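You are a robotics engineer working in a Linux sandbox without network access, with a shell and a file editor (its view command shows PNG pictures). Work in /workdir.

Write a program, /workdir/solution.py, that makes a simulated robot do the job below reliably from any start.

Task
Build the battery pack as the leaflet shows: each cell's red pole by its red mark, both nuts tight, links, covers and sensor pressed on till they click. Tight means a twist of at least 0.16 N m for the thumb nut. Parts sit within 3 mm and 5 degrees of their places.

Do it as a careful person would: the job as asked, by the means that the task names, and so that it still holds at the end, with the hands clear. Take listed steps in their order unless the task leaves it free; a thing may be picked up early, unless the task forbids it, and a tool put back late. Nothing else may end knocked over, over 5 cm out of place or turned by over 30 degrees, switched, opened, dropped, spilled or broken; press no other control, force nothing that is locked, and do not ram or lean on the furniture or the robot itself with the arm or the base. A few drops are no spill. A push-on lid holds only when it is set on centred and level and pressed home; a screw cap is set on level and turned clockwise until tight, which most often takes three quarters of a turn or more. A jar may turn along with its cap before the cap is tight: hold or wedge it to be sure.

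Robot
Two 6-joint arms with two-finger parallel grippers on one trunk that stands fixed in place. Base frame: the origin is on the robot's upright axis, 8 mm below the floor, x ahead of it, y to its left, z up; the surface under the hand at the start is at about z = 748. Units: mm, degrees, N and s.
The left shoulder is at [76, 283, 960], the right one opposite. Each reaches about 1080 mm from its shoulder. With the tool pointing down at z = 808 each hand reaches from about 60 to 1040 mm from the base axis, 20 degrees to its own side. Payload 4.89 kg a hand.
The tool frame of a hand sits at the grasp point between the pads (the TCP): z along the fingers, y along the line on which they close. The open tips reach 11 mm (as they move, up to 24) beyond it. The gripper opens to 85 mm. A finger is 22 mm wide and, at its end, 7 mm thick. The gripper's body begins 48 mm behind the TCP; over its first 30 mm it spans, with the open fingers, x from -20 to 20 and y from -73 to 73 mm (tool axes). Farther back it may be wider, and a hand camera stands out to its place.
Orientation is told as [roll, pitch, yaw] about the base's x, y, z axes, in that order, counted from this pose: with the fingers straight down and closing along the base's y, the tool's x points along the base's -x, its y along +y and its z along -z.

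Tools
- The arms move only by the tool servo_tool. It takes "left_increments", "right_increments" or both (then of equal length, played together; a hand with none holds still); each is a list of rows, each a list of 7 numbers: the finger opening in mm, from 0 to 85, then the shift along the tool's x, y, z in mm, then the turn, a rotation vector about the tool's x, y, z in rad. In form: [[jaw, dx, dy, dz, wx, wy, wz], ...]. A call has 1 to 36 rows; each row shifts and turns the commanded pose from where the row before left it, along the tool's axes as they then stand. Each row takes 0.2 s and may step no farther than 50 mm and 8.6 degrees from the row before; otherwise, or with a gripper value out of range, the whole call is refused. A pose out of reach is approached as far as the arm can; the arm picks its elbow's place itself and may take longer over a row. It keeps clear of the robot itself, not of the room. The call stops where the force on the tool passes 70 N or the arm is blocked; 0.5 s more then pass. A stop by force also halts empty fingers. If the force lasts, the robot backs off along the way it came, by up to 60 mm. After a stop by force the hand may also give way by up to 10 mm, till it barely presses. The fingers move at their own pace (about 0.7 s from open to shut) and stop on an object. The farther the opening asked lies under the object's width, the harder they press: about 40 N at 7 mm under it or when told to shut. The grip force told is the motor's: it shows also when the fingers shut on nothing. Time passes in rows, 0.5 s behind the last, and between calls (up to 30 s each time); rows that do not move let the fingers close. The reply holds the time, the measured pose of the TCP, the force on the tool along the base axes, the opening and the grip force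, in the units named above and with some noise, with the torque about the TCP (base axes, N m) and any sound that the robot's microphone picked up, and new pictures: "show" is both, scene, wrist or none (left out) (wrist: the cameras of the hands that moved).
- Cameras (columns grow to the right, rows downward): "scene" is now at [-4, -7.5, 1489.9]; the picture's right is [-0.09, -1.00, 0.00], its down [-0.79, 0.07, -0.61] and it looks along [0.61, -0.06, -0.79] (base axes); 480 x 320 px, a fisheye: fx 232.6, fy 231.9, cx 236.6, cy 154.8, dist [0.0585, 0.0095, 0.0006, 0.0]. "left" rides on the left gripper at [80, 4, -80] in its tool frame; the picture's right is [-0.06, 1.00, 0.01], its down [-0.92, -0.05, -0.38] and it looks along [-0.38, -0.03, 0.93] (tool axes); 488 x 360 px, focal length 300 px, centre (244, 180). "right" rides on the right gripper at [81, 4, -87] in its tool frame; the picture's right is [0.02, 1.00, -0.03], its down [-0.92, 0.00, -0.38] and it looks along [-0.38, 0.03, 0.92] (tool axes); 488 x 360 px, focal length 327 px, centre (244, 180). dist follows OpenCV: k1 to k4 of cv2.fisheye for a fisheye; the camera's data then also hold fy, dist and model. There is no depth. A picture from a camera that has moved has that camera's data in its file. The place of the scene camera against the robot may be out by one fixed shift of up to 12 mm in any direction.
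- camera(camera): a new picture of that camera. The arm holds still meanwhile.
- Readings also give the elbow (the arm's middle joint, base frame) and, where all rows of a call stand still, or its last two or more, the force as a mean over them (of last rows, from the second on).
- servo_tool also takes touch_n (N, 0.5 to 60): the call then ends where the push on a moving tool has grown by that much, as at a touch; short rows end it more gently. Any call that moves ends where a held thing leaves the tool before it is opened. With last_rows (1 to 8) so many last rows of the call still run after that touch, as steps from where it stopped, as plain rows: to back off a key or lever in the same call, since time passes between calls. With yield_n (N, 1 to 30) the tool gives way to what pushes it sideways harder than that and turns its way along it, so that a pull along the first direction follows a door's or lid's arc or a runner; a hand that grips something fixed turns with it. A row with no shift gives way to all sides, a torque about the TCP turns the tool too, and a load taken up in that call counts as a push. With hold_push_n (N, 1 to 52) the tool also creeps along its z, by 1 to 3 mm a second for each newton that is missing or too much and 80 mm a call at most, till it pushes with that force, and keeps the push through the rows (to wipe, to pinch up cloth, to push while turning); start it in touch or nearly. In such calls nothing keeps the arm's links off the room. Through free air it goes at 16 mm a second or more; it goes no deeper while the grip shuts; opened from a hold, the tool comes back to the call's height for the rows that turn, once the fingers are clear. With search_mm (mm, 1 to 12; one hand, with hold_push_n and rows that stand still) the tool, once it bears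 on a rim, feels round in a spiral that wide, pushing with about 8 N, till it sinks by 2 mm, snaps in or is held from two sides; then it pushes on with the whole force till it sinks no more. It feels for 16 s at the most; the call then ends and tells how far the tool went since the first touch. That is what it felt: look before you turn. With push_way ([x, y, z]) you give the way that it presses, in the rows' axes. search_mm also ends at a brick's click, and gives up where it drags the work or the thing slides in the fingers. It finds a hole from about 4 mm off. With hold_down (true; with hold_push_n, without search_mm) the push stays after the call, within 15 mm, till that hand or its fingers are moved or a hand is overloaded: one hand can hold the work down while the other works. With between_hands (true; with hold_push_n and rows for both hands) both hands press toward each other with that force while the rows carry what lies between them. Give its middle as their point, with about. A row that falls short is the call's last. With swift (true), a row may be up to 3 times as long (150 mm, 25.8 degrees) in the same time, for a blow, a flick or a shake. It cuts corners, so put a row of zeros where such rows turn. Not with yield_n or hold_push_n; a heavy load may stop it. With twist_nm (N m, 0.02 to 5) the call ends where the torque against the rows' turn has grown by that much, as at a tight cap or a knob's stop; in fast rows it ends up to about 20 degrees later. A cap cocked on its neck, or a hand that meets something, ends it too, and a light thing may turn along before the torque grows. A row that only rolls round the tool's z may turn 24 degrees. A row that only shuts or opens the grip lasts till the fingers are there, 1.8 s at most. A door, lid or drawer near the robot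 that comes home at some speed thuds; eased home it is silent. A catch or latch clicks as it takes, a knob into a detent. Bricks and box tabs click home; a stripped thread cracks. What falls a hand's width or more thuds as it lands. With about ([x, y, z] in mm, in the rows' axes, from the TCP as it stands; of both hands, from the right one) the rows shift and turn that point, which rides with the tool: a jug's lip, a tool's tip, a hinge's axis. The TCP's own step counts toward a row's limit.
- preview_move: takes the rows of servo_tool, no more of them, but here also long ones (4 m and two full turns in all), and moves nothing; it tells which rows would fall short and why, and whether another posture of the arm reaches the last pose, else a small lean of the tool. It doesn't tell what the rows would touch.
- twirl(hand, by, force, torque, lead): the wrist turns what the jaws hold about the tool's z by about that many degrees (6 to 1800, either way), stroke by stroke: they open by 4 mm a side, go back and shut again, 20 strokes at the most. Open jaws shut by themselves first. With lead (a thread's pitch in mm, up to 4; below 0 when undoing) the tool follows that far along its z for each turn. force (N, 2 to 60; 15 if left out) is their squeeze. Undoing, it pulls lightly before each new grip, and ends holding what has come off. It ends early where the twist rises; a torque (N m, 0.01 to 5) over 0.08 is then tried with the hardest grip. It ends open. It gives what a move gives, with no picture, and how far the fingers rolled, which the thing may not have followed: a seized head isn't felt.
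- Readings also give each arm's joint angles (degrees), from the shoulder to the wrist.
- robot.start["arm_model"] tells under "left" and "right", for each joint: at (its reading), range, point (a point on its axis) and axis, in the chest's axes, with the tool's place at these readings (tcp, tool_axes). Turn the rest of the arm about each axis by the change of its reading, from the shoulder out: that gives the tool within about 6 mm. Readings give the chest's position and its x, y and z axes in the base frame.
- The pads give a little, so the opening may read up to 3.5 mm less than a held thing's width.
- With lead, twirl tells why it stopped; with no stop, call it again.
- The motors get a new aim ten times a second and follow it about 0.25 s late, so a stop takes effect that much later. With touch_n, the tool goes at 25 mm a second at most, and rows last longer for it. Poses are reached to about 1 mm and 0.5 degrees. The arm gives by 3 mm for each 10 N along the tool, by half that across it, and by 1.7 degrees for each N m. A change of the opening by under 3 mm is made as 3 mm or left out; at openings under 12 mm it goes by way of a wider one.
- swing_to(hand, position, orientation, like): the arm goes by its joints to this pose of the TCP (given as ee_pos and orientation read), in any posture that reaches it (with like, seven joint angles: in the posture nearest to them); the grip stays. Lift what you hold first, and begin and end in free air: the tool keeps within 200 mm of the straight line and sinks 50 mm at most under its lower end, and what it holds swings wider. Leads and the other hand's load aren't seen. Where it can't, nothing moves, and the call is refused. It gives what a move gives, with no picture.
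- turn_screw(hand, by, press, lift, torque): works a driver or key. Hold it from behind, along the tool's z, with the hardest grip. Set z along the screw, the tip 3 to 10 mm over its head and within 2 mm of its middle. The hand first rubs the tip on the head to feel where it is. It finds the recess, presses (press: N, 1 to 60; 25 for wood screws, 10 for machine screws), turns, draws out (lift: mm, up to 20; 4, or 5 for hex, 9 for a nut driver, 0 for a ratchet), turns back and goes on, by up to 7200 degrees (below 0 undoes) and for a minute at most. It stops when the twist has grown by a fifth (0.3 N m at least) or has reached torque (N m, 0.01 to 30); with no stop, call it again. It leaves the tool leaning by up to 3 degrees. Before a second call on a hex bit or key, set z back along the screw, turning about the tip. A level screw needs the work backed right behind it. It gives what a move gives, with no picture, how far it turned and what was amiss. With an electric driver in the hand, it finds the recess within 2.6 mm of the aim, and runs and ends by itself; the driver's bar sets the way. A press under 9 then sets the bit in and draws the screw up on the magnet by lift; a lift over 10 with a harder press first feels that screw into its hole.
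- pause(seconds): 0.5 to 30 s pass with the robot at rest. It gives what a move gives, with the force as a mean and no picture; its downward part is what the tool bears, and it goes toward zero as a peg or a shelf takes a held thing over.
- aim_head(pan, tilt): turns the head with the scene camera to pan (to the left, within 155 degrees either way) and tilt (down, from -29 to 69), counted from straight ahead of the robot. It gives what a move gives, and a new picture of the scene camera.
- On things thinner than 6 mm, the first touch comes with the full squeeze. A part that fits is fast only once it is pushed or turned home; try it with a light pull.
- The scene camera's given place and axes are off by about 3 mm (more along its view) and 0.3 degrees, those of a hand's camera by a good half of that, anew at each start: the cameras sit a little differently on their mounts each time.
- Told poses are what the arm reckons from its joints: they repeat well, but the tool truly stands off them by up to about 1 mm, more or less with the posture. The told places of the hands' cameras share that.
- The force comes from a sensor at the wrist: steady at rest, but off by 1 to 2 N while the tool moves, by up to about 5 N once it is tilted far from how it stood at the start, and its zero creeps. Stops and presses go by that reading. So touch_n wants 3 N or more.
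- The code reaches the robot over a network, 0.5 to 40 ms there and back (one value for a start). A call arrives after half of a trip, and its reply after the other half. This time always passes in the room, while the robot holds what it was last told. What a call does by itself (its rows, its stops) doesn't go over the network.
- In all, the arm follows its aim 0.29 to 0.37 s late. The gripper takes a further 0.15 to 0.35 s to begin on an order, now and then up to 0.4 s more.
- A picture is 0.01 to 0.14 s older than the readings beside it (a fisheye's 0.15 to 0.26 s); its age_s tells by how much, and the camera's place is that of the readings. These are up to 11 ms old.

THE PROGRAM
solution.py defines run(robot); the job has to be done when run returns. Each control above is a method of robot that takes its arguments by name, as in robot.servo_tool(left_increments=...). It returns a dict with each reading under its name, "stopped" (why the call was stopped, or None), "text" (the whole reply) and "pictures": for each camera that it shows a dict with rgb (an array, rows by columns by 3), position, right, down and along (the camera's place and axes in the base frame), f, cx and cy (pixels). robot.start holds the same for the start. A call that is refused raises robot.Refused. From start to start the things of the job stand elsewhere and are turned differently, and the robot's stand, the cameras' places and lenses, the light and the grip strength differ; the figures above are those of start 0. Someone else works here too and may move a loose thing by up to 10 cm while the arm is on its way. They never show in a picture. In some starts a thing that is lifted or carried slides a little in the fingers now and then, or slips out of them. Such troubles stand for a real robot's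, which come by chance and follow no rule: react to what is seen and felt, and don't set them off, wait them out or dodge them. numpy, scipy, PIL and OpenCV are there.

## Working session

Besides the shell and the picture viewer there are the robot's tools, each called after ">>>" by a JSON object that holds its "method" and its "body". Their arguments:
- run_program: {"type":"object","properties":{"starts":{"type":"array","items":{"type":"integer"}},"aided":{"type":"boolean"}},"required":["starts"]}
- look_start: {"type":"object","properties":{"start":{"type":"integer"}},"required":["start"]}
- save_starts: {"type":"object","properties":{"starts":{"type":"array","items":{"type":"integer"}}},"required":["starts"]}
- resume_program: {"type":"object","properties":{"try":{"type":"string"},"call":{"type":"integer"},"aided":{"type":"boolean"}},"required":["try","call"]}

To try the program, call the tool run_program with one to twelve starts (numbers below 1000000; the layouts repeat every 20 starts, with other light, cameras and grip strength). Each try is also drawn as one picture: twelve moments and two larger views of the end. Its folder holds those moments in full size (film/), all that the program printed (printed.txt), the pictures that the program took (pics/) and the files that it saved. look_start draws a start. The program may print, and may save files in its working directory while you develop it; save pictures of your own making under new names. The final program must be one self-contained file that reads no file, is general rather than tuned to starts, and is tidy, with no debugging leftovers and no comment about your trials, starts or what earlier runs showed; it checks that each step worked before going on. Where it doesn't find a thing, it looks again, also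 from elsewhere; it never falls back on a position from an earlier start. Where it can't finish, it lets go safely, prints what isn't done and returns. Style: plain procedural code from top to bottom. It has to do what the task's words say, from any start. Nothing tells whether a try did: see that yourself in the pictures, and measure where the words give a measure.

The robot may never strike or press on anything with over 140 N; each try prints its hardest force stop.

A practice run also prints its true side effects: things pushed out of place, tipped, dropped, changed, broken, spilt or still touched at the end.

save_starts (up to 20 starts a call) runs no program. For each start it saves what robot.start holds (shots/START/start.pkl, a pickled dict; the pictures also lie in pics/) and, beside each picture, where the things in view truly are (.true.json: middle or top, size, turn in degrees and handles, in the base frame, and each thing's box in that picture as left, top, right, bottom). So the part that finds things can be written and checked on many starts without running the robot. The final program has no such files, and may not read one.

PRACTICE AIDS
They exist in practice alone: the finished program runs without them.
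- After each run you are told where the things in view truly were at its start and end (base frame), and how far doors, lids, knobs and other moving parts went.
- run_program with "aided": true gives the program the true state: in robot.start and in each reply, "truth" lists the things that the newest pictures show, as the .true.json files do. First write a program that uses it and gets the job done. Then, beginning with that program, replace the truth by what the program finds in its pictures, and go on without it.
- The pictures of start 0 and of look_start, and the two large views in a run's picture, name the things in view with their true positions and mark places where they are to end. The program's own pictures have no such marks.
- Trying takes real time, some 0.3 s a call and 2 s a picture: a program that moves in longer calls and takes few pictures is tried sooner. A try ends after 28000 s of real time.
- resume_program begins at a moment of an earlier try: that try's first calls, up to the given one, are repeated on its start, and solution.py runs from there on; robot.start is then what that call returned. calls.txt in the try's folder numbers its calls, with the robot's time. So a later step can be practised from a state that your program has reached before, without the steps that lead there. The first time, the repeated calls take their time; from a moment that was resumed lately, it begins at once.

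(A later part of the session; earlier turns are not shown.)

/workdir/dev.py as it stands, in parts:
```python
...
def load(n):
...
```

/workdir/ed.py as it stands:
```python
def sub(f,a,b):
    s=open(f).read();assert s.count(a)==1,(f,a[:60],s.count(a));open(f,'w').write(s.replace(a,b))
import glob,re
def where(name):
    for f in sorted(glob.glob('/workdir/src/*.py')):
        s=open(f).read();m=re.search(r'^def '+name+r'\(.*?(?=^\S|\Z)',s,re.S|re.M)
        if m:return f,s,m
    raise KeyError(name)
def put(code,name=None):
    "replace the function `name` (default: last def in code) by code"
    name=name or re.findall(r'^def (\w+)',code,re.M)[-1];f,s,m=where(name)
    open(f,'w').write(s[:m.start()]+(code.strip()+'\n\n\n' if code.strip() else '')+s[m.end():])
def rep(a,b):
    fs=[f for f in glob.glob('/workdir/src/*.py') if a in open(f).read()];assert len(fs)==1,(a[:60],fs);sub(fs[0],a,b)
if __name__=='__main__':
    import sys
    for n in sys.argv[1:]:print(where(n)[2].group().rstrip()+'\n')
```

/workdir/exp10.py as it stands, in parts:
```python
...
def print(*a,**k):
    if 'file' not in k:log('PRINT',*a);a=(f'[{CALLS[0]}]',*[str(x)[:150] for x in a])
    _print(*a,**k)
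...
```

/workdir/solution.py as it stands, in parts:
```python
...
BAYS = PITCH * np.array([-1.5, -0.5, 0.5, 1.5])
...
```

View /workdir/runs/050_start1028/film.png

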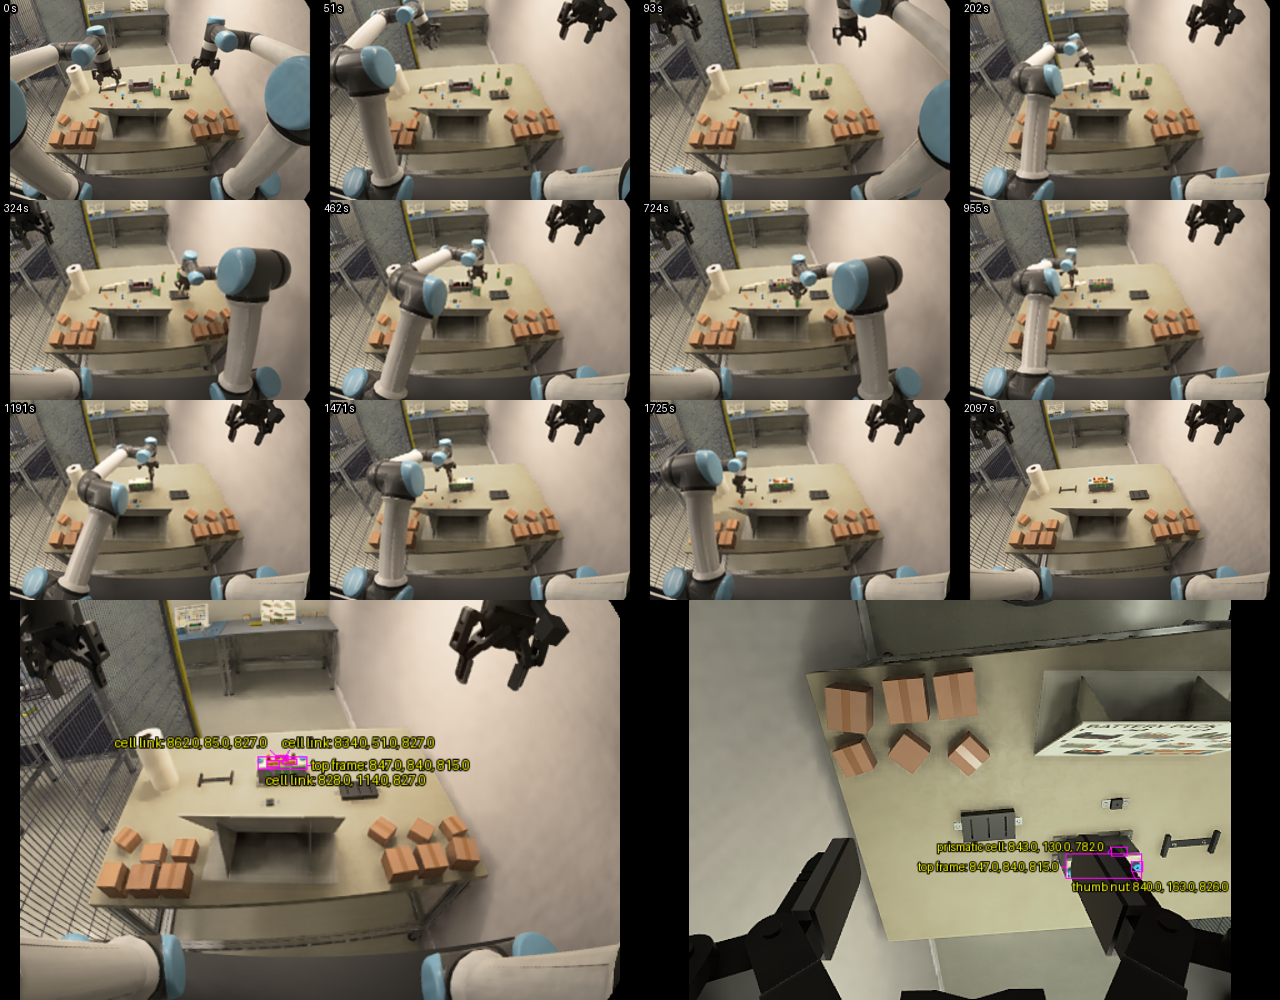

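```bash
cd /workdir && cat > last.py <<'E'
"last.py GLOB [k] : the k-th last wrist picture of each try"
import glob,sys,cv2,numpy as np,os,re
k=int(sys.argv[2]) if len(sys.argv)>2 else 1
T=[]
for d in sorted(glob.glob(sys.argv[1])):
    P=sorted(glob.glob(d+'/pics/*.png'),key=lambda p:int(re.match(r'\d+',os.path.basename(p))[0]))
    im=cv2.imread(P[-k]);cv2.putText(im,d[-4:]+' '+os.path.basename(P[-k]),(4,16),0,.55,(0,255,255),2);T.append(im)
while len(T)%4:T.append(T[0]*0)
cv2.imwrite('v/a.jpg',np.vstack([np.hstack(T[i:i+4]) for i in range(0,len(T),4)]),[1,88])
E
python last.py 'runs/050_*'
```

```text
(no output)
```

View /workdir/v/a.jpg

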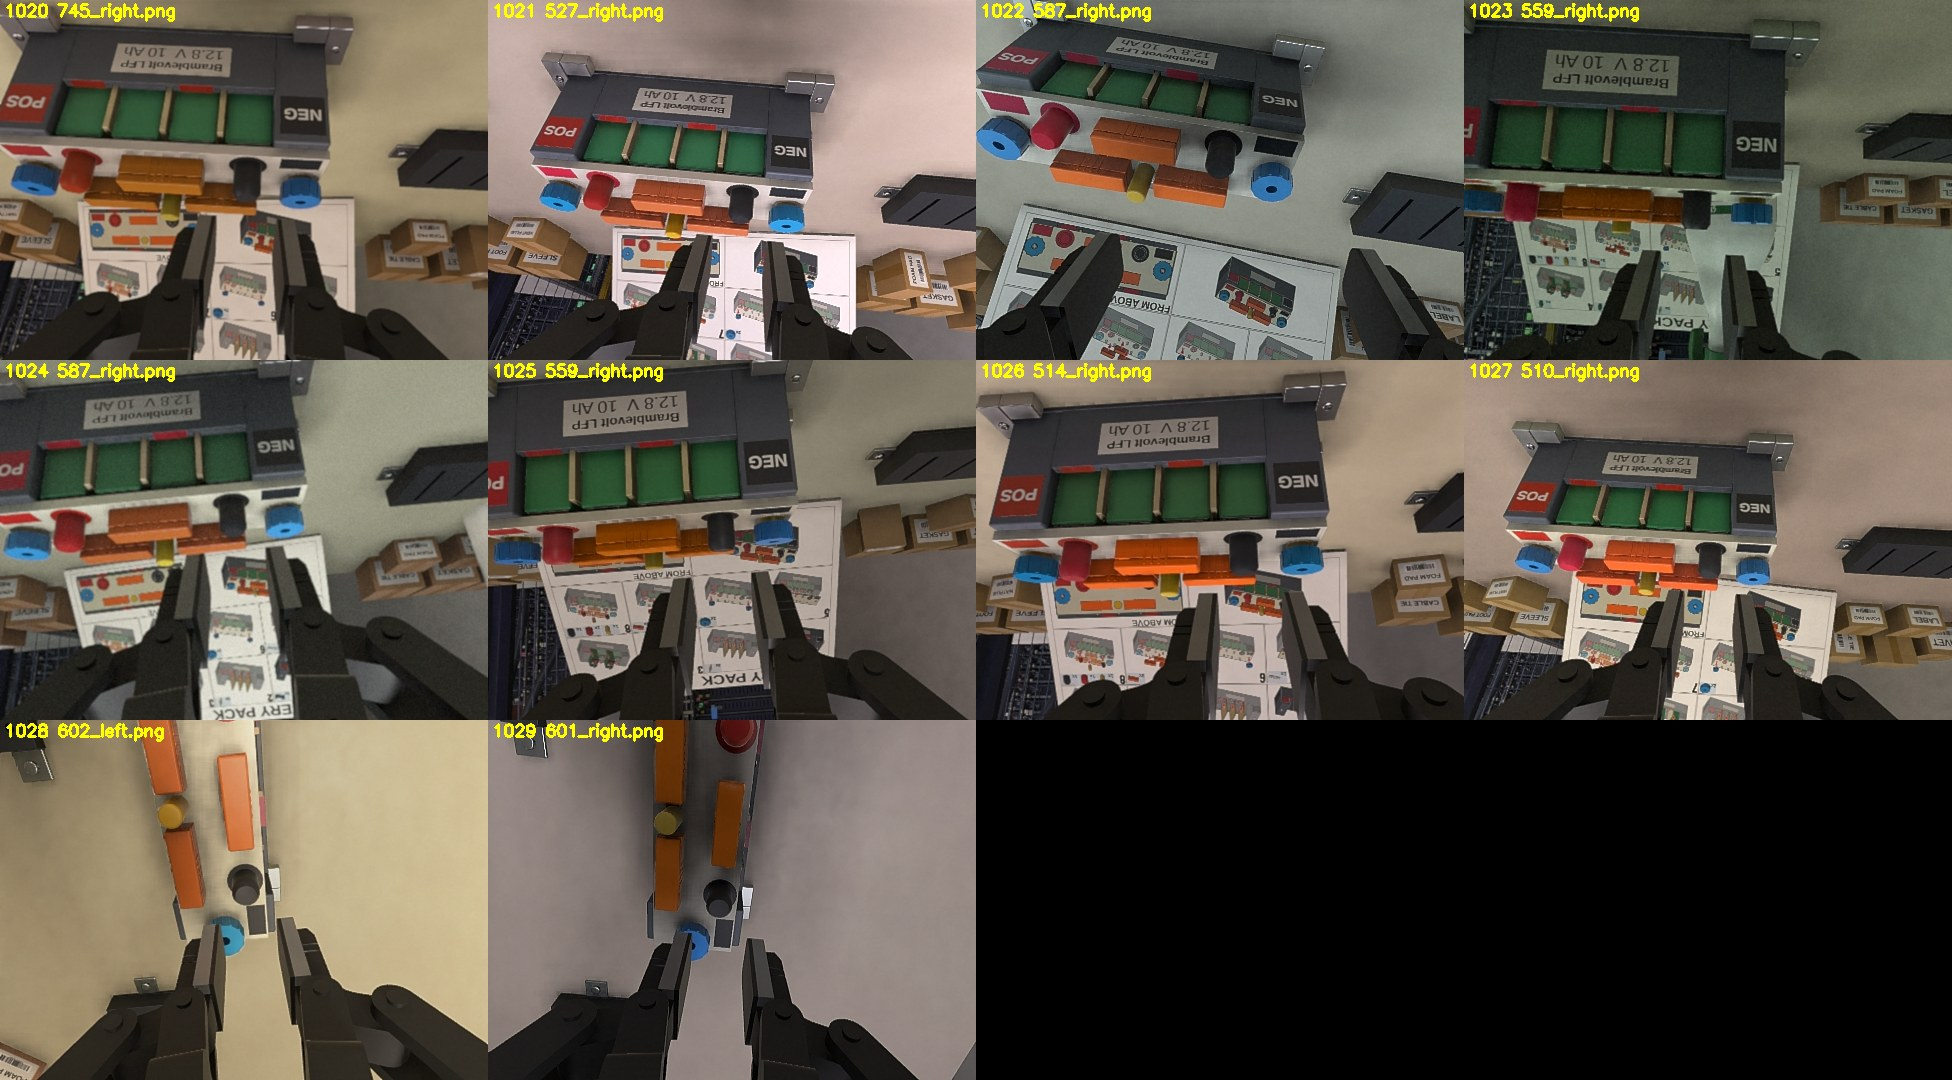

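```bash
cd /workdir && cat > sheet.py <<'E'
"sheet.py TRY from to [width] : wrist pictures by picture number"
import glob,sys,cv2,numpy as np,os,re
num=lambda p:int(re.match(r'\d+',os.path.basename(p))[0])
P=[p for p in sorted(glob.glob(f'runs/{sys.argv[1]}/pics/*.png'),key=num) if int(sys.argv[2])<=num(p)<=int(sys.argv[3])]
w=int(sys.argv[4]) if len(sys.argv)>4 else 300;c=max(1,min(len(P),1800//w));T=[]
for p in P:
    im=cv2.resize(cv2.imread(p),(w,w*360//488),interpolation=cv2.INTER_AREA if w<488 else cv2.INTER_CUBIC);cv2.putText(im,os.path.basename(p)[:-4],(4,16),0,.5,(0,255,255),2);T.append(im)
while len(T)%c:T.append(T[0]*0)
cv2.imwrite('v/a.jpg',np.vstack([np.hstack(T[i:i+c]) for i in range(0,len(T),c)]),[1,88])
E
python sheet.py 050_start1028 205 260 300
```

```text
(no output)
```

View /workdir/v/a.jpg

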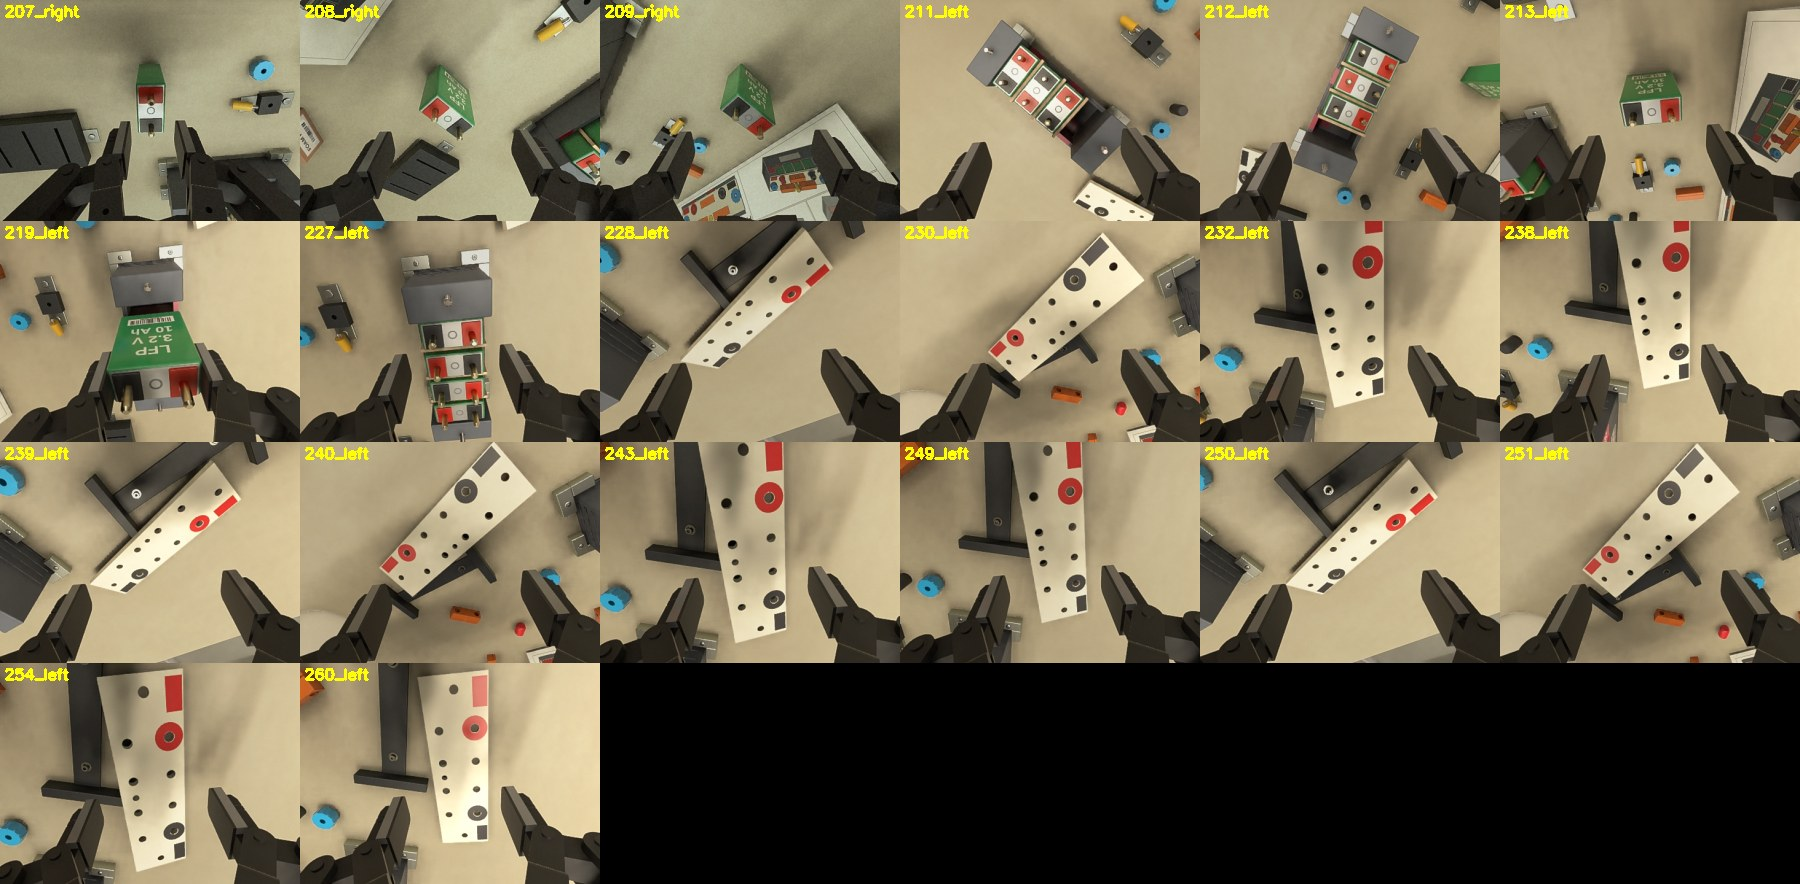

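>>> {"method": "run_program", "body": {"starts": [1030,1031,1032,1033,1034,1035,1036,1037,1038,1039]}}

```text
start 1030: the program ran to its end; ended at 2284 s after 581 calls; force stops 0; side effects: none; picture: runs/051_start1030/film.png
truly, at the start (base frame, mm): prismatic cell middle [617.0, 77.0, 786.0], turned -84.0 degrees; prismatic cell middle [619.0, 162.0, 786.0], turned -23.0 degrees; prismatic cell middle [555.0, 213.0, 786.0], turned 18.0 degrees; prismatic cell middle [638.0, 345.0, 786.0], turned -126.0 degrees; heat barrier middle [815.0, 316.0, 777.0], turned -87.0 degrees; heat barrier middle [817.0, 273.0, 777.0], turned -87.0 degrees; heat barrier middle [820.0, 231.0, 777.0], turned -87.0 degrees; top frame middle [618.0, -224.0, 746.0], turned -73.0 degrees; thumb nut middle [733.0, -178.0, 750.0], turned -11.0 degrees; thumb nut middle [826.0, -158.0, 750.0], turned -99.0 degrees; cell link middle [918.0, -94.0, 750.0], turned 97.0 degrees; cell link middle [846.0, -200.0, 750.0], turned 21.0 degrees; cell link middle [930.0, -417.0, 750.0], turned -131.0 degrees; pole cover middle [818.0, -331.0, 750.0], turned -100.0 degrees; pole cover middle [762.0, -431.0, 750.0], turned 162.0 degrees; temperature sensor middle [837.0, -6.0, 749.0], turned 67.0 degrees
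truly, at the end (base frame, mm): prismatic cell middle [727.0, 33.0, 790.0], turned -86.0 degrees; prismatic cell middle [731.0, -27.0, 790.0], turned -87.0 degrees; prismatic cell middle [729.0, 3.0, 790.0], turned 93.0 degrees; prismatic cell middle [733.0, -58.0, 790.0], turned 94.0 degrees; heat barrier middle [731.0, -43.0, 783.0], turned -86.0 degrees; heat barrier middle [729.0, -12.0, 783.0], turned -87.0 degrees; heat barrier middle [727.0, 18.0, 783.0], turned 94.0 degrees; top frame middle [730.0, -13.0, 822.0], turned -87.0 degrees; thumb nut middle [725.0, 64.0, 832.0], turned 73.0 degrees; thumb nut middle [734.0, -89.0, 832.0], turned -79.0 degrees; cell link middle [744.0, 18.0, 833.0], turned -86.0 degrees; cell link middle [747.0, -42.0, 833.0], turned 94.0 degrees; cell link middle [715.0, -14.0, 833.0], turned 93.0 degrees; pole cover middle [713.0, 31.0, 834.0], turned -148.0 degrees; pole cover middle [718.0, -59.0, 834.0], turned 93.0 degrees; temperature sensor middle [745.0, -12.0, 833.0], turned 133.0 degrees
barrier: it has slipped out of the fingers
barrier: it has slipped out of the fingers
sensor: it has slipped out of the fingers
the pack is built

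start 1031: the program ran to its end; ended at 1816 s after 453 calls; force stops 0; side effects: none; picture: runs/051_start1031/film.png
truly, at the start (base frame, mm): prismatic cell middle [452.0, 90.0, 785.0], turned -108.0 degrees; prismatic cell middle [594.0, 173.0, 785.0], turned 27.0 degrees; prismatic cell middle [476.0, 196.0, 785.0], turned 99.0 degrees; prismatic cell middle [408.0, 266.0, 785.0], turned 14.0 degrees; heat barrier middle [643.0, 340.0, 776.0], turned -87.0 degrees; heat barrier middle [645.0, 295.0, 776.0], turned -87.0 degrees; heat barrier middle [648.0, 251.0, 776.0], turned -87.0 degrees; top frame middle [473.0, -261.0, 743.0], turned -76.0 degrees; thumb nut middle [478.0, -57.0, 747.0], turned 13.0 degrees; thumb nut middle [700.0, -219.0, 747.0], turned 118.0 degrees; cell link middle [677.0, -149.0, 747.0], turned -128.0 degrees; cell link middle [742.0, -181.0, 748.0], turned -85.0 degrees; cell link middle [786.0, -237.0, 747.0], turned -82.0 degrees; pole cover middle [620.0, -333.0, 748.0], turned 13.0 degrees; pole cover middle [684.0, -383.0, 748.0], turned -9.0 degrees; temperature sensor middle [636.0, -26.0, 746.0], turned -102.0 degrees
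truly, at the end (base frame, mm): prismatic cell middle [554.0, 57.0, 789.0], turned -87.0 degrees; prismatic cell middle [557.0, -6.0, 789.0], turned -87.0 degrees; prismatic cell middle [556.0, 26.0, 789.0], turned 93.0 degrees; prismatic cell middle [559.0, -38.0, 789.0], turned 93.0 degrees; heat barrier middle [558.0, -22.0, 781.0], turned -87.0 degrees; heat barrier middle [557.0, 10.0, 781.0], turned -87.0 degrees; heat barrier middle [555.0, 42.0, 781.0], turned -87.0 degrees; top frame middle [556.0, 10.0, 823.0], turned -87.0 degrees; thumb nut middle [552.0, 90.0, 833.0], turned 165.0 degrees; thumb nut middle [561.0, -71.0, 833.0], turned 113.0 degrees; cell link middle [570.0, 42.0, 834.0], turned -87.0 degrees; cell link middle [574.0, -21.0, 834.0], turned -87.0 degrees; cell link middle [540.0, 9.0, 834.0], turned 93.0 degrees; pole cover middle [538.0, 57.0, 836.0], turned -177.0 degrees; pole cover middle [543.0, -39.0, 836.0], turned -149.0 degrees; temperature sensor middle [572.0, 11.0, 834.0], turned 130.0 degrees
the pack is built

start 1032: the program ran to its end; ended at 2474 s after 684 calls; force stops 0; side effects: none; picture: runs/051_start1032/film.png
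truly, at the start (base frame, mm): prismatic cell middle [528.0, 127.0, 777.0], turned 93.0 degrees; prismatic cell middle [739.0, 138.0, 777.0], turned -29.0 degrees; prismatic cell middle [574.0, 210.0, 777.0], turned -152.0 degrees; prismatic cell middle [769.0, 381.0, 777.0], turned 72.0 degrees; heat barrier middle [817.0, 266.0, 767.0], turned -88.0 degrees; heat barrier middle [818.0, 221.0, 767.0], turned -88.0 degrees; heat barrier middle [820.0, 176.0, 767.0], turned -88.0 degrees; top frame middle [625.0, -285.0, 734.0], turned -63.0 degrees; thumb nut middle [938.0, -337.0, 738.0], turned 104.0 degrees; thumb nut middle [880.0, -223.0, 738.0], turned 105.0 degrees; cell link middle [913.0, -177.0, 738.0], turned 67.0 degrees; cell link middle [888.0, -304.0, 738.0], turned 79.0 degrees; cell link middle [817.0, -175.0, 738.0], turned 141.0 degrees; pole cover middle [882.0, -350.0, 739.0], turned 164.0 degrees; pole cover middle [738.0, -246.0, 741.0], turned -65.0 degrees; temperature sensor middle [807.0, -96.0, 737.0], turned -70.0 degrees
truly, at the end (base frame, mm): prismatic cell middle [724.0, -78.0, 781.0], turned -88.0 degrees; prismatic cell middle [722.0, -14.0, 781.0], turned -88.0 degrees; prismatic cell middle [723.0, -46.0, 781.0], turned 92.0 degrees; prismatic cell middle [725.0, -110.0, 781.0], turned 92.0 degrees; heat barrier middle [724.0, -94.0, 773.0], turned 92.0 degrees; heat barrier middle [723.0, -62.0, 773.0], turned -88.0 degrees; heat barrier middle [722.0, -30.0, 773.0], turned -88.0 degrees; top frame middle [724.0, -63.0, 814.0], turned -88.0 degrees; thumb nut middle [726.0, -143.0, 826.0], turned 73.0 degrees; thumb nut middle [721.0, 19.0, 826.0], turned 126.0 degrees; cell link middle [741.0, -94.0, 826.0], turned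 -88.0 degrees; cell link middle [708.0, -63.0, 826.0], turned 92.0 degrees; cell link middle [739.0, -30.0, 826.0], turned -88.0 degrees; pole cover middle [707.0, -15.0, 827.0], turned -88.0 degrees; pole cover middle [710.0, -111.0, 827.0], turned -55.0 degrees; temperature sensor middle [740.0, -62.0, 826.0], turned 129.0 degrees
barrier: it has slipped out of the fingers
barrier: it has slipped out of the fingers
cell: it has slipped out of the fingers
the pack is built

start 1033: the program ran to its end; ended at 2015 s after 485 calls; force stops 0; side effects: none; picture: runs/051_start1033/film.png
truly, at the start (base frame, mm): prismatic cell middle [641.0, 166.0, 780.0], turned -21.0 degrees; prismatic cell middle [855.0, 46.0, 780.0], turned 101.0 degrees; prismatic cell middle [615.0, 288.0, 780.0], turned -102.0 degrees; prismatic cell middle [666.0, 349.0, 780.0], turned 7.0 degrees; heat barrier middle [800.0, 290.0, 771.0], turned -92.0 degrees; heat barrier middle [799.0, 245.0, 771.0], turned -92.0 degrees; heat barrier middle [797.0, 200.0, 771.0], turned -92.0 degrees; top frame middle [576.0, -227.0, 738.0], turned -95.0 degrees; thumb nut middle [690.0, -191.0, 742.0], turned 113.0 degrees; thumb nut middle [795.0, -315.0, 742.0], turned -93.0 degrees; cell link middle [838.0, -213.0, 742.0], turned -42.0 degrees; cell link middle [790.0, -223.0, 742.0], turned -94.0 degrees; cell link middle [650.0, -474.0, 742.0], turned -29.0 degrees; pole cover middle [723.0, -298.0, 743.0], turned -86.0 degrees; pole cover middle [682.0, -411.0, 743.0], turned -105.0 degrees; temperature sensor middle [829.0, -32.0, 741.0], turned -137.0 degrees
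truly, at the end (base frame, mm): prismatic cell middle [685.0, -48.0, 784.0], turned -92.0 degrees; prismatic cell middle [687.0, 15.0, 784.0], turned -92.0 degrees; prismatic cell middle [686.0, -16.0, 784.0], turned 88.0 degrees; prismatic cell middle [684.0, -80.0, 784.0], turned 88.0 degrees; heat barrier middle [684.0, -64.0, 776.0], turned -92.0 degrees; heat barrier middle [685.0, -32.0, 776.0], turned -92.0 degrees; heat barrier middle [686.0, 0.0, 776.0], turned -92.0 degrees; top frame middle [685.0, -32.0, 817.0], turned -92.0 degrees; thumb nut middle [687.0, 48.0, 828.0], turned -165.0 degrees; thumb nut middle [683.0, -112.0, 828.0], turned -99.0 degrees; cell link middle [700.0, -64.0, 829.0], turned 89.0 degrees; cell link middle [702.0, 0.0, 829.0], turned 88.0 degrees; cell link middle [669.0, -31.0, 829.0], turned 89.0 degrees; pole cover middle [671.0, 16.0, 831.0], turned 178.0 degrees; pole cover middle [668.0, -79.0, 831.0], turned 25.0 degrees; temperature sensor middle [701.0, -32.0, 829.0], turned 178.0 degrees
red cover: it is not where it was
the pack is built

start 1034: the program ran to its end; ended at 2088 s after 551 calls; force stops 0; side effects: none; picture: runs/051_start1034/film.png
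truly, at the start (base frame, mm): prismatic cell middle [489.0, -64.0, 790.0], turned -49.0 degrees; prismatic cell middle [560.0, 42.0, 790.0], turned 173.0 degrees; prismatic cell middle [538.0, 197.0, 790.0], turned 110.0 degrees; prismatic cell middle [471.0, 242.0, 790.0], turned -161.0 degrees; heat barrier middle [766.0, 172.0, 780.0], turned -97.0 degrees; heat barrier middle [761.0, 131.0, 780.0], turned -97.0 degrees; heat barrier middle [756.0, 89.0, 780.0], turned -97.0 degrees; top frame middle [515.0, -360.0, 759.0], turned -135.0 degrees; thumb nut middle [747.0, -303.0, 754.0], turned 98.0 degrees; thumb nut middle [712.0, -393.0, 754.0], turned -108.0 degrees; cell link middle [686.0, -187.0, 755.0], turned -115.0 degrees; cell link middle [652.0, -420.0, 753.0], turned -115.0 degrees; cell link middle [572.0, -565.0, 753.0], turned -176.0 degrees; pole cover middle [672.0, -483.0, 754.0], turned -90.0 degrees; pole cover middle [654.0, -559.0, 754.0], turned 77.0 degrees; temperature sensor middle [705.0, -248.0, 752.0], turned -125.0 degrees
truly, at the end (base frame, mm): prismatic cell middle [629.0, -89.0, 793.0], turned -97.0 degrees; prismatic cell middle [621.0, -149.0, 793.0], turned -97.0 degrees; prismatic cell middle [625.0, -119.0, 793.0], turned 83.0 degrees; prismatic cell middle [618.0, -178.0, 793.0], turned 83.0 degrees; heat barrier middle [619.0, -164.0, 786.0], turned -97.0 degrees; heat barrier middle [623.0, -134.0, 786.0], turned -97.0 degrees; heat barrier middle [626.0, -104.0, 786.0], turned -97.0 degrees; top frame middle [624.0, -134.0, 824.0], turned -97.0 degrees; thumb nut middle [632.0, -59.0, 834.0], turned -89.0 degrees; thumb nut middle [614.0, -209.0, 834.0], turned -66.0 degrees; cell link middle [642.0, -106.0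, 835.0], turned -97.0 degrees; cell link middle [635.0, -165.0, 835.0], turned -97.0 degrees; cell link middle [609.0, -132.0, 835.0], turned 83.0 degrees; pole cover middle [614.0, -88.0, 837.0], turned 173.0 degrees; pole cover middle [604.0, -176.0, 837.0], turned 177.0 degrees; temperature sensor middle [638.0, -136.0, 835.0], turned 104.0 degrees
link: it has slipped out of the fingers
sensor: it does not go into its seat
sensor: it does not go into its seat
the pack is built

start 1035: the program ran to its end; ended at 1983 s after 489 calls; force stops 0; side effects: none; picture: runs/051_start1035/film.png
truly, at the start (base frame, mm): prismatic cell middle [671.0, 59.0, 785.0], turned -50.0 degrees; prismatic cell middle [438.0, 61.0, 785.0], turned 127.0 degrees; prismatic cell middle [495.0, 166.0, 785.0], turned -175.0 degrees; prismatic cell middle [519.0, 294.0, 785.0], turned 57.0 degrees; heat barrier middle [779.0, 180.0, 775.0], turned -96.0 degrees; heat barrier middle [774.0, 135.0, 775.0], turned -96.0 degrees; heat barrier middle [770.0, 91.0, 775.0], turned -96.0 degrees; top frame middle [498.0, -285.0, 742.0], turned -101.0 degrees; thumb nut middle [794.0, -334.0, 747.0], turned 72.0 degrees; thumb nut middle [723.0, -255.0, 747.0], turned -117.0 degrees; cell link middle [736.0, -339.0, 746.0], turned 89.0 degrees; cell link middle [770.0, -409.0, 746.0], turned -17.0 degrees; cell link middle [582.0, -508.0, 746.0], turned -179.0 degrees; pole cover middle [595.0, -285.0, 747.0], turned -116.0 degrees; pole cover middle [693.0, -599.0, 747.0], turned 70.0 degrees; temperature sensor middle [711.0, -168.0, 745.0], turned -22.0 degrees
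truly, at the end (base frame, mm): prismatic cell middle [645.0, -84.0, 789.0], turned -96.0 degrees; prismatic cell middle [639.0, -147.0, 789.0], turned -96.0 degrees; prismatic cell middle [642.0, -116.0, 789.0], turned 84.0 degrees; prismatic cell middle [635.0, -179.0, 789.0], turned 84.0 degrees; heat barrier middle [637.0, -163.0, 781.0], turned -96.0 degrees; heat barrier middle [641.0, -131.0, 781.0], turned -96.0 degrees; heat barrier middle [644.0, -100.0, 781.0], turned -96.0 degrees; top frame middle [640.0, -132.0, 822.0], turned -96.0 degrees; thumb nut middle [632.0, -212.0, 833.0], turned 56.0 degrees; thumb nut middle [649.0, -51.0, 833.0], turned -143.0 degrees; cell link middle [659.0, -102.0, 834.0], turned 84.0 degrees; cell link middle [653.0, -165.0, 834.0], turned -95.0 degrees; cell link middle [624.0, -130.0, 834.0], turned 84.0 degrees; pole cover middle [629.0, -82.0, 836.0], turned 148.0 degrees; pole cover middle [619.0, -178.0, 836.0], turned 174.0 degrees; temperature sensor middle [656.0, -133.0, 834.0], turned -36.0 degrees
cell: it has slipped out of the fingers
the pack is built

start 1036: the program ran to its end; ended at 1802 s after 447 calls; force stops 0; side effects: none; picture: runs/051_start1036/film.png
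truly, at the start (base frame, mm): prismatic cell middle [468.0, 224.0, 792.0], turned -69.0 degrees; prismatic cell middle [495.0, 345.0, 792.0], turned 163.0 degrees; prismatic cell middle [599.0, 320.0, 792.0], turned -107.0 degrees; prismatic cell middle [547.0, 437.0, 792.0], turned 126.0 degrees; heat barrier middle [708.0, 389.0, 783.0], turned -86.0 degrees; heat barrier middle [711.0, 345.0, 783.0], turned -86.0 degrees; heat barrier middle [714.0, 300.0, 783.0], turned -86.0 degrees; top frame middle [543.0, -158.0, 750.0], turned -93.0 degrees; thumb nut middle [706.0, -15.0, 754.0], turned -90.0 degrees; thumb nut middle [626.0, -85.0, 754.0], turned 10.0 degrees; cell link middle [800.0, -73.0, 754.0], turned -87.0 degrees; cell link middle [814.0, -189.0, 754.0], turned -171.0 degrees; cell link middle [816.0, -321.0, 754.0], turned -122.0 degrees; pole cover middle [779.0, -231.0, 757.0], turned -53.0 degrees; pole cover middle [696.0, -231.0, 755.0], turned 18.0 degrees; temperature sensor middle [688.0, -100.0, 753.0], turned -111.0 degrees
truly, at the end (base frame, mm): prismatic cell middle [624.0, 106.0, 796.0], turned -86.0 degrees; prismatic cell middle [626.0, 75.0, 796.0], turned 94.0 degrees; prismatic cell middle [628.0, 43.0, 796.0], turned -86.0 degrees; prismatic cell middle [631.0, 12.0, 796.0], turned 94.0 degrees; top frame middle [627.0, 58.0, 829.0], turned -86.0 degrees; thumb nut middle [621.0, 138.0, 840.0], turned -53.0 degrees; thumb nut middle [632.0, -21.0, 840.0], turned 165.0 degrees; cell link middle [641.0, 91.0, 841.0], turned -86.0 degrees; cell link middle [645.0, 28.0, 841.0], turned -86.0 degrees; cell link middle [611.0, 57.0, 841.0], turned 95.0 degrees; pole cover middle [608.0, 105.0, 842.0], turned 131.0 degrees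; pole cover middle [615.0, 10.0, 842.0], turned -176.0 degrees; temperature sensor middle [643.0, 60.0, 841.0], turned -175.0 degrees
frame: the fingers met something on their way to it
the pack is built

start 1037: the program ran to its end; ended at 2048 s after 509 calls; force stops 0; side effects: none; picture: runs/051_start1037/film.png
truly, at the start (base frame, mm): prismatic cell middle [657.0, 24.0, 791.0], turned 105.0 degrees; prismatic cell middle [483.0, 193.0, 791.0], turned -71.0 degrees; prismatic cell middle [534.0, 278.0, 791.0], turned 107.0 degrees; prismatic cell middle [517.0, 404.0, 791.0], turned -12.0 degrees; heat barrier middle [666.0, 293.0, 782.0], turned -91.0 degrees; heat barrier middle [666.0, 249.0, 782.0], turned -91.0 degrees; heat barrier middle [665.0, 206.0, 782.0], turned -91.0 degrees; top frame middle [441.0, -190.0, 750.0], turned -88.0 degrees; thumb nut middle [634.0, -68.0, 754.0], turned 74.0 degrees; thumb nut middle [628.0, -226.0, 754.0], turned 89.0 degrees; cell link middle [763.0, -91.0, 754.0], turned 27.0 degrees; cell link middle [766.0, -172.0, 755.0], turned -64.0 degrees; cell link middle [683.0, -382.0, 754.0], turned -91.0 degrees; pole cover middle [674.0, -297.0, 755.0], turned 31.0 degrees; pole cover middle [787.0, -324.0, 755.0], turned 38.0 degrees; temperature sensor middle [590.0, -170.0, 753.0], turned -167.0 degrees
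truly, at the end (base frame, mm): prismatic cell middle [559.0, 17.0, 795.0], turned -91.0 degrees; prismatic cell middle [558.0, -44.0, 795.0], turned -91.0 degrees; prismatic cell middle [558.0, -13.0, 795.0], turned 89.0 degrees; prismatic cell middle [557.0, -75.0, 795.0], turned 89.0 degrees; top frame middle [558.0, -29.0, 828.0], turned -91.0 degrees; thumb nut middle [559.0, 50.0, 838.0], turned -141.0 degrees; thumb nut middle [557.0, -107.0, 838.0], turned 20.0 degrees; cell link middle [574.0, 2.0, 839.0], turned -91.0 degrees; cell link middle [573.0, -60.0, 839.0], turned 89.0 degrees; cell link middle [543.0, -29.0, 839.0], turned 89.0 degrees; pole cover middle [543.0, 18.0, 841.0], turned -180.0 degrees; pole cover middle [542.0, -75.0, 841.0], turned 21.0 degrees; temperature sensor middle [574.0, -29.0, 839.0], turned 0.0 degrees
link: it has slipped out of the fingers
red cover: it is not where it was
the pack is built

start 1038: the program ran to its end; ended at 1874 s after 466 calls; force stops 0; side effects: none; picture: runs/051_start1038/film.png
truly, at the start (base frame, mm): prismatic cell middle [427.0, 132.0, 795.0], turned -102.0 degrees; prismatic cell middle [502.0, 217.0, 795.0], turned 99.0 degrees; prismatic cell middle [537.0, 287.0, 795.0], turned -165.0 degrees; prismatic cell middle [550.0, 405.0, 795.0], turned -166.0 degrees; heat barrier middle [647.0, 318.0, 785.0], turned -90.0 degrees; heat barrier middle [647.0, 274.0, 785.0], turned -90.0 degrees; heat barrier middle [647.0, 229.0, 785.0], turned -90.0 degrees; top frame middle [448.0, -233.0, 753.0], turned -113.0 degrees; thumb nut middle [625.0, -155.0, 757.0], turned 39.0 degrees; thumb nut middle [593.0, -218.0, 757.0], turned -156.0 degrees; cell link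 middle [691.0, -168.0, 757.0], turned -60.0 degrees; cell link middle [703.0, -243.0, 757.0], turned -83.0 degrees; cell link middle [696.0, -345.0, 757.0], turned 147.0 degrees; pole cover middle [613.0, -309.0, 758.0], turned -175.0 degrees; pole cover middle [715.0, -413.0, 758.0], turned -102.0 degrees; temperature sensor middle [738.0, 49.0, 755.0], turned 178.0 degrees
truly, at the end (base frame, mm): prismatic cell middle [543.0, 41.0, 799.0], turned -90.0 degrees; prismatic cell middle [543.0, -21.0, 799.0], turned -90.0 degrees; prismatic cell middle [543.0, 10.0, 799.0], turned 90.0 degrees; prismatic cell middle [543.0, -53.0, 799.0], turned 90.0 degrees; heat barrier middle [543.0, -38.0, 791.0], turned -90.0 degrees; heat barrier middle [542.0, -6.0, 791.0], turned -90.0 degrees; heat barrier middle [542.0, 26.0, 791.0], turned -90.0 degrees; top frame middle [543.0, -6.0, 831.0], turned -90.0 degrees; thumb nut middle [542.0, 73.0, 842.0], turned -145.0 degrees; thumb nut middle [542.0, -86.0, 842.0], turned -124.0 degrees; cell link middle [559.0, 26.0, 843.0], turned -90.0 degrees; cell link middle [559.0, -37.0, 843.0], turned -90.0 degrees; cell link middle [527.0, -6.0, 843.0], turned 90.0 degrees; pole cover middle [527.0, 42.0, 844.0], turned 180.0 degrees; pole cover middle [527.0, -53.0, 844.0], turned -152.0 degrees; temperature sensor middle [559.0, -5.0, 843.0], turned 125.0 degrees
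the pack is built

start 1039: the program ran to its end; ended at 2059 s after 510 calls; force stops 0; side effects: none; picture: runs/051_start1039/film.png
truly, at the start (base frame, mm): prismatic cell middle [495.0, 183.0, 780.0], turned -77.0 degrees; prismatic cell middle [565.0, 261.0, 780.0], turned 137.0 degrees; prismatic cell middle [334.0, 169.0, 780.0], turned -114.0 degrees; prismatic cell middle [567.0, 343.0, 780.0], turned -71.0 degrees; heat barrier middle [679.0, 223.0, 770.0], turned -93.0 degrees; heat barrier middle [677.0, 180.0, 770.0], turned -93.0 degrees; heat barrier middle [674.0, 137.0, 770.0], turned -93.0 degrees; top frame middle [419.0, -314.0, 739.0], turned -83.0 degrees; thumb nut middle [745.0, -220.0, 743.0], turned 18.0 degrees; thumb nut middle [602.0, -458.0, 743.0], turned -50.0 degrees; cell link middle [739.0, -86.0, 742.0], turned 87.0 degrees; cell link middle [622.0, -229.0, 742.0], turned -166.0 degrees; cell link middle [683.0, -458.0, 742.0], turned -89.0 degrees; pole cover middle [682.0, -215.0, 743.0], turned 43.0 degrees; pole cover middle [686.0, -377.0, 743.0], turned 170.0 degrees; temperature sensor middle [673.0, -85.0, 741.0], turned 74.0 degrees
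truly, at the end (base frame, mm): prismatic cell middle [546.0, -71.0, 783.0], turned -152.0 degrees; prismatic cell middle [519.0, -85.0, 783.0], turned 29.0 degrees; prismatic cell middle [493.0, -100.0, 783.0], turned -152.0 degrees; prismatic cell middle [465.0, -115.0, 783.0], turned 28.0 degrees; heat barrier middle [479.0, -107.0, 776.0], turned -152.0 degrees; heat barrier middle [506.0, -93.0, 776.0], turned -152.0 degrees; heat barrier middle [533.0, -78.0, 776.0], turned -152.0 degrees; top frame middle [506.0, -92.0, 815.0], turned -152.0 degrees; thumb nut middle [574.0, -56.0, 825.0], turned 15.0 degrees; thumb nut middle [438.0, -129.0, 825.0], turned -44.0 degrees; cell link middle [486.0, -120.0, 826.0], turned -152.0 degrees; cell link middle [540.0, -91.0, 826.0], turned -151.0 degrees; cell link middle [498.0, -79.0, 826.0], turned 28.0 degrees; pole cover middle [539.0, -57.0, 828.0], turned 117.0 degrees; pole cover middle [458.0, -100.0, 828.0], turned 119.0 degrees; temperature sensor middle [513.0, -106.0, 826.0], turned 31.0 degrees
sensor: it is not where it was
the pack is built
```

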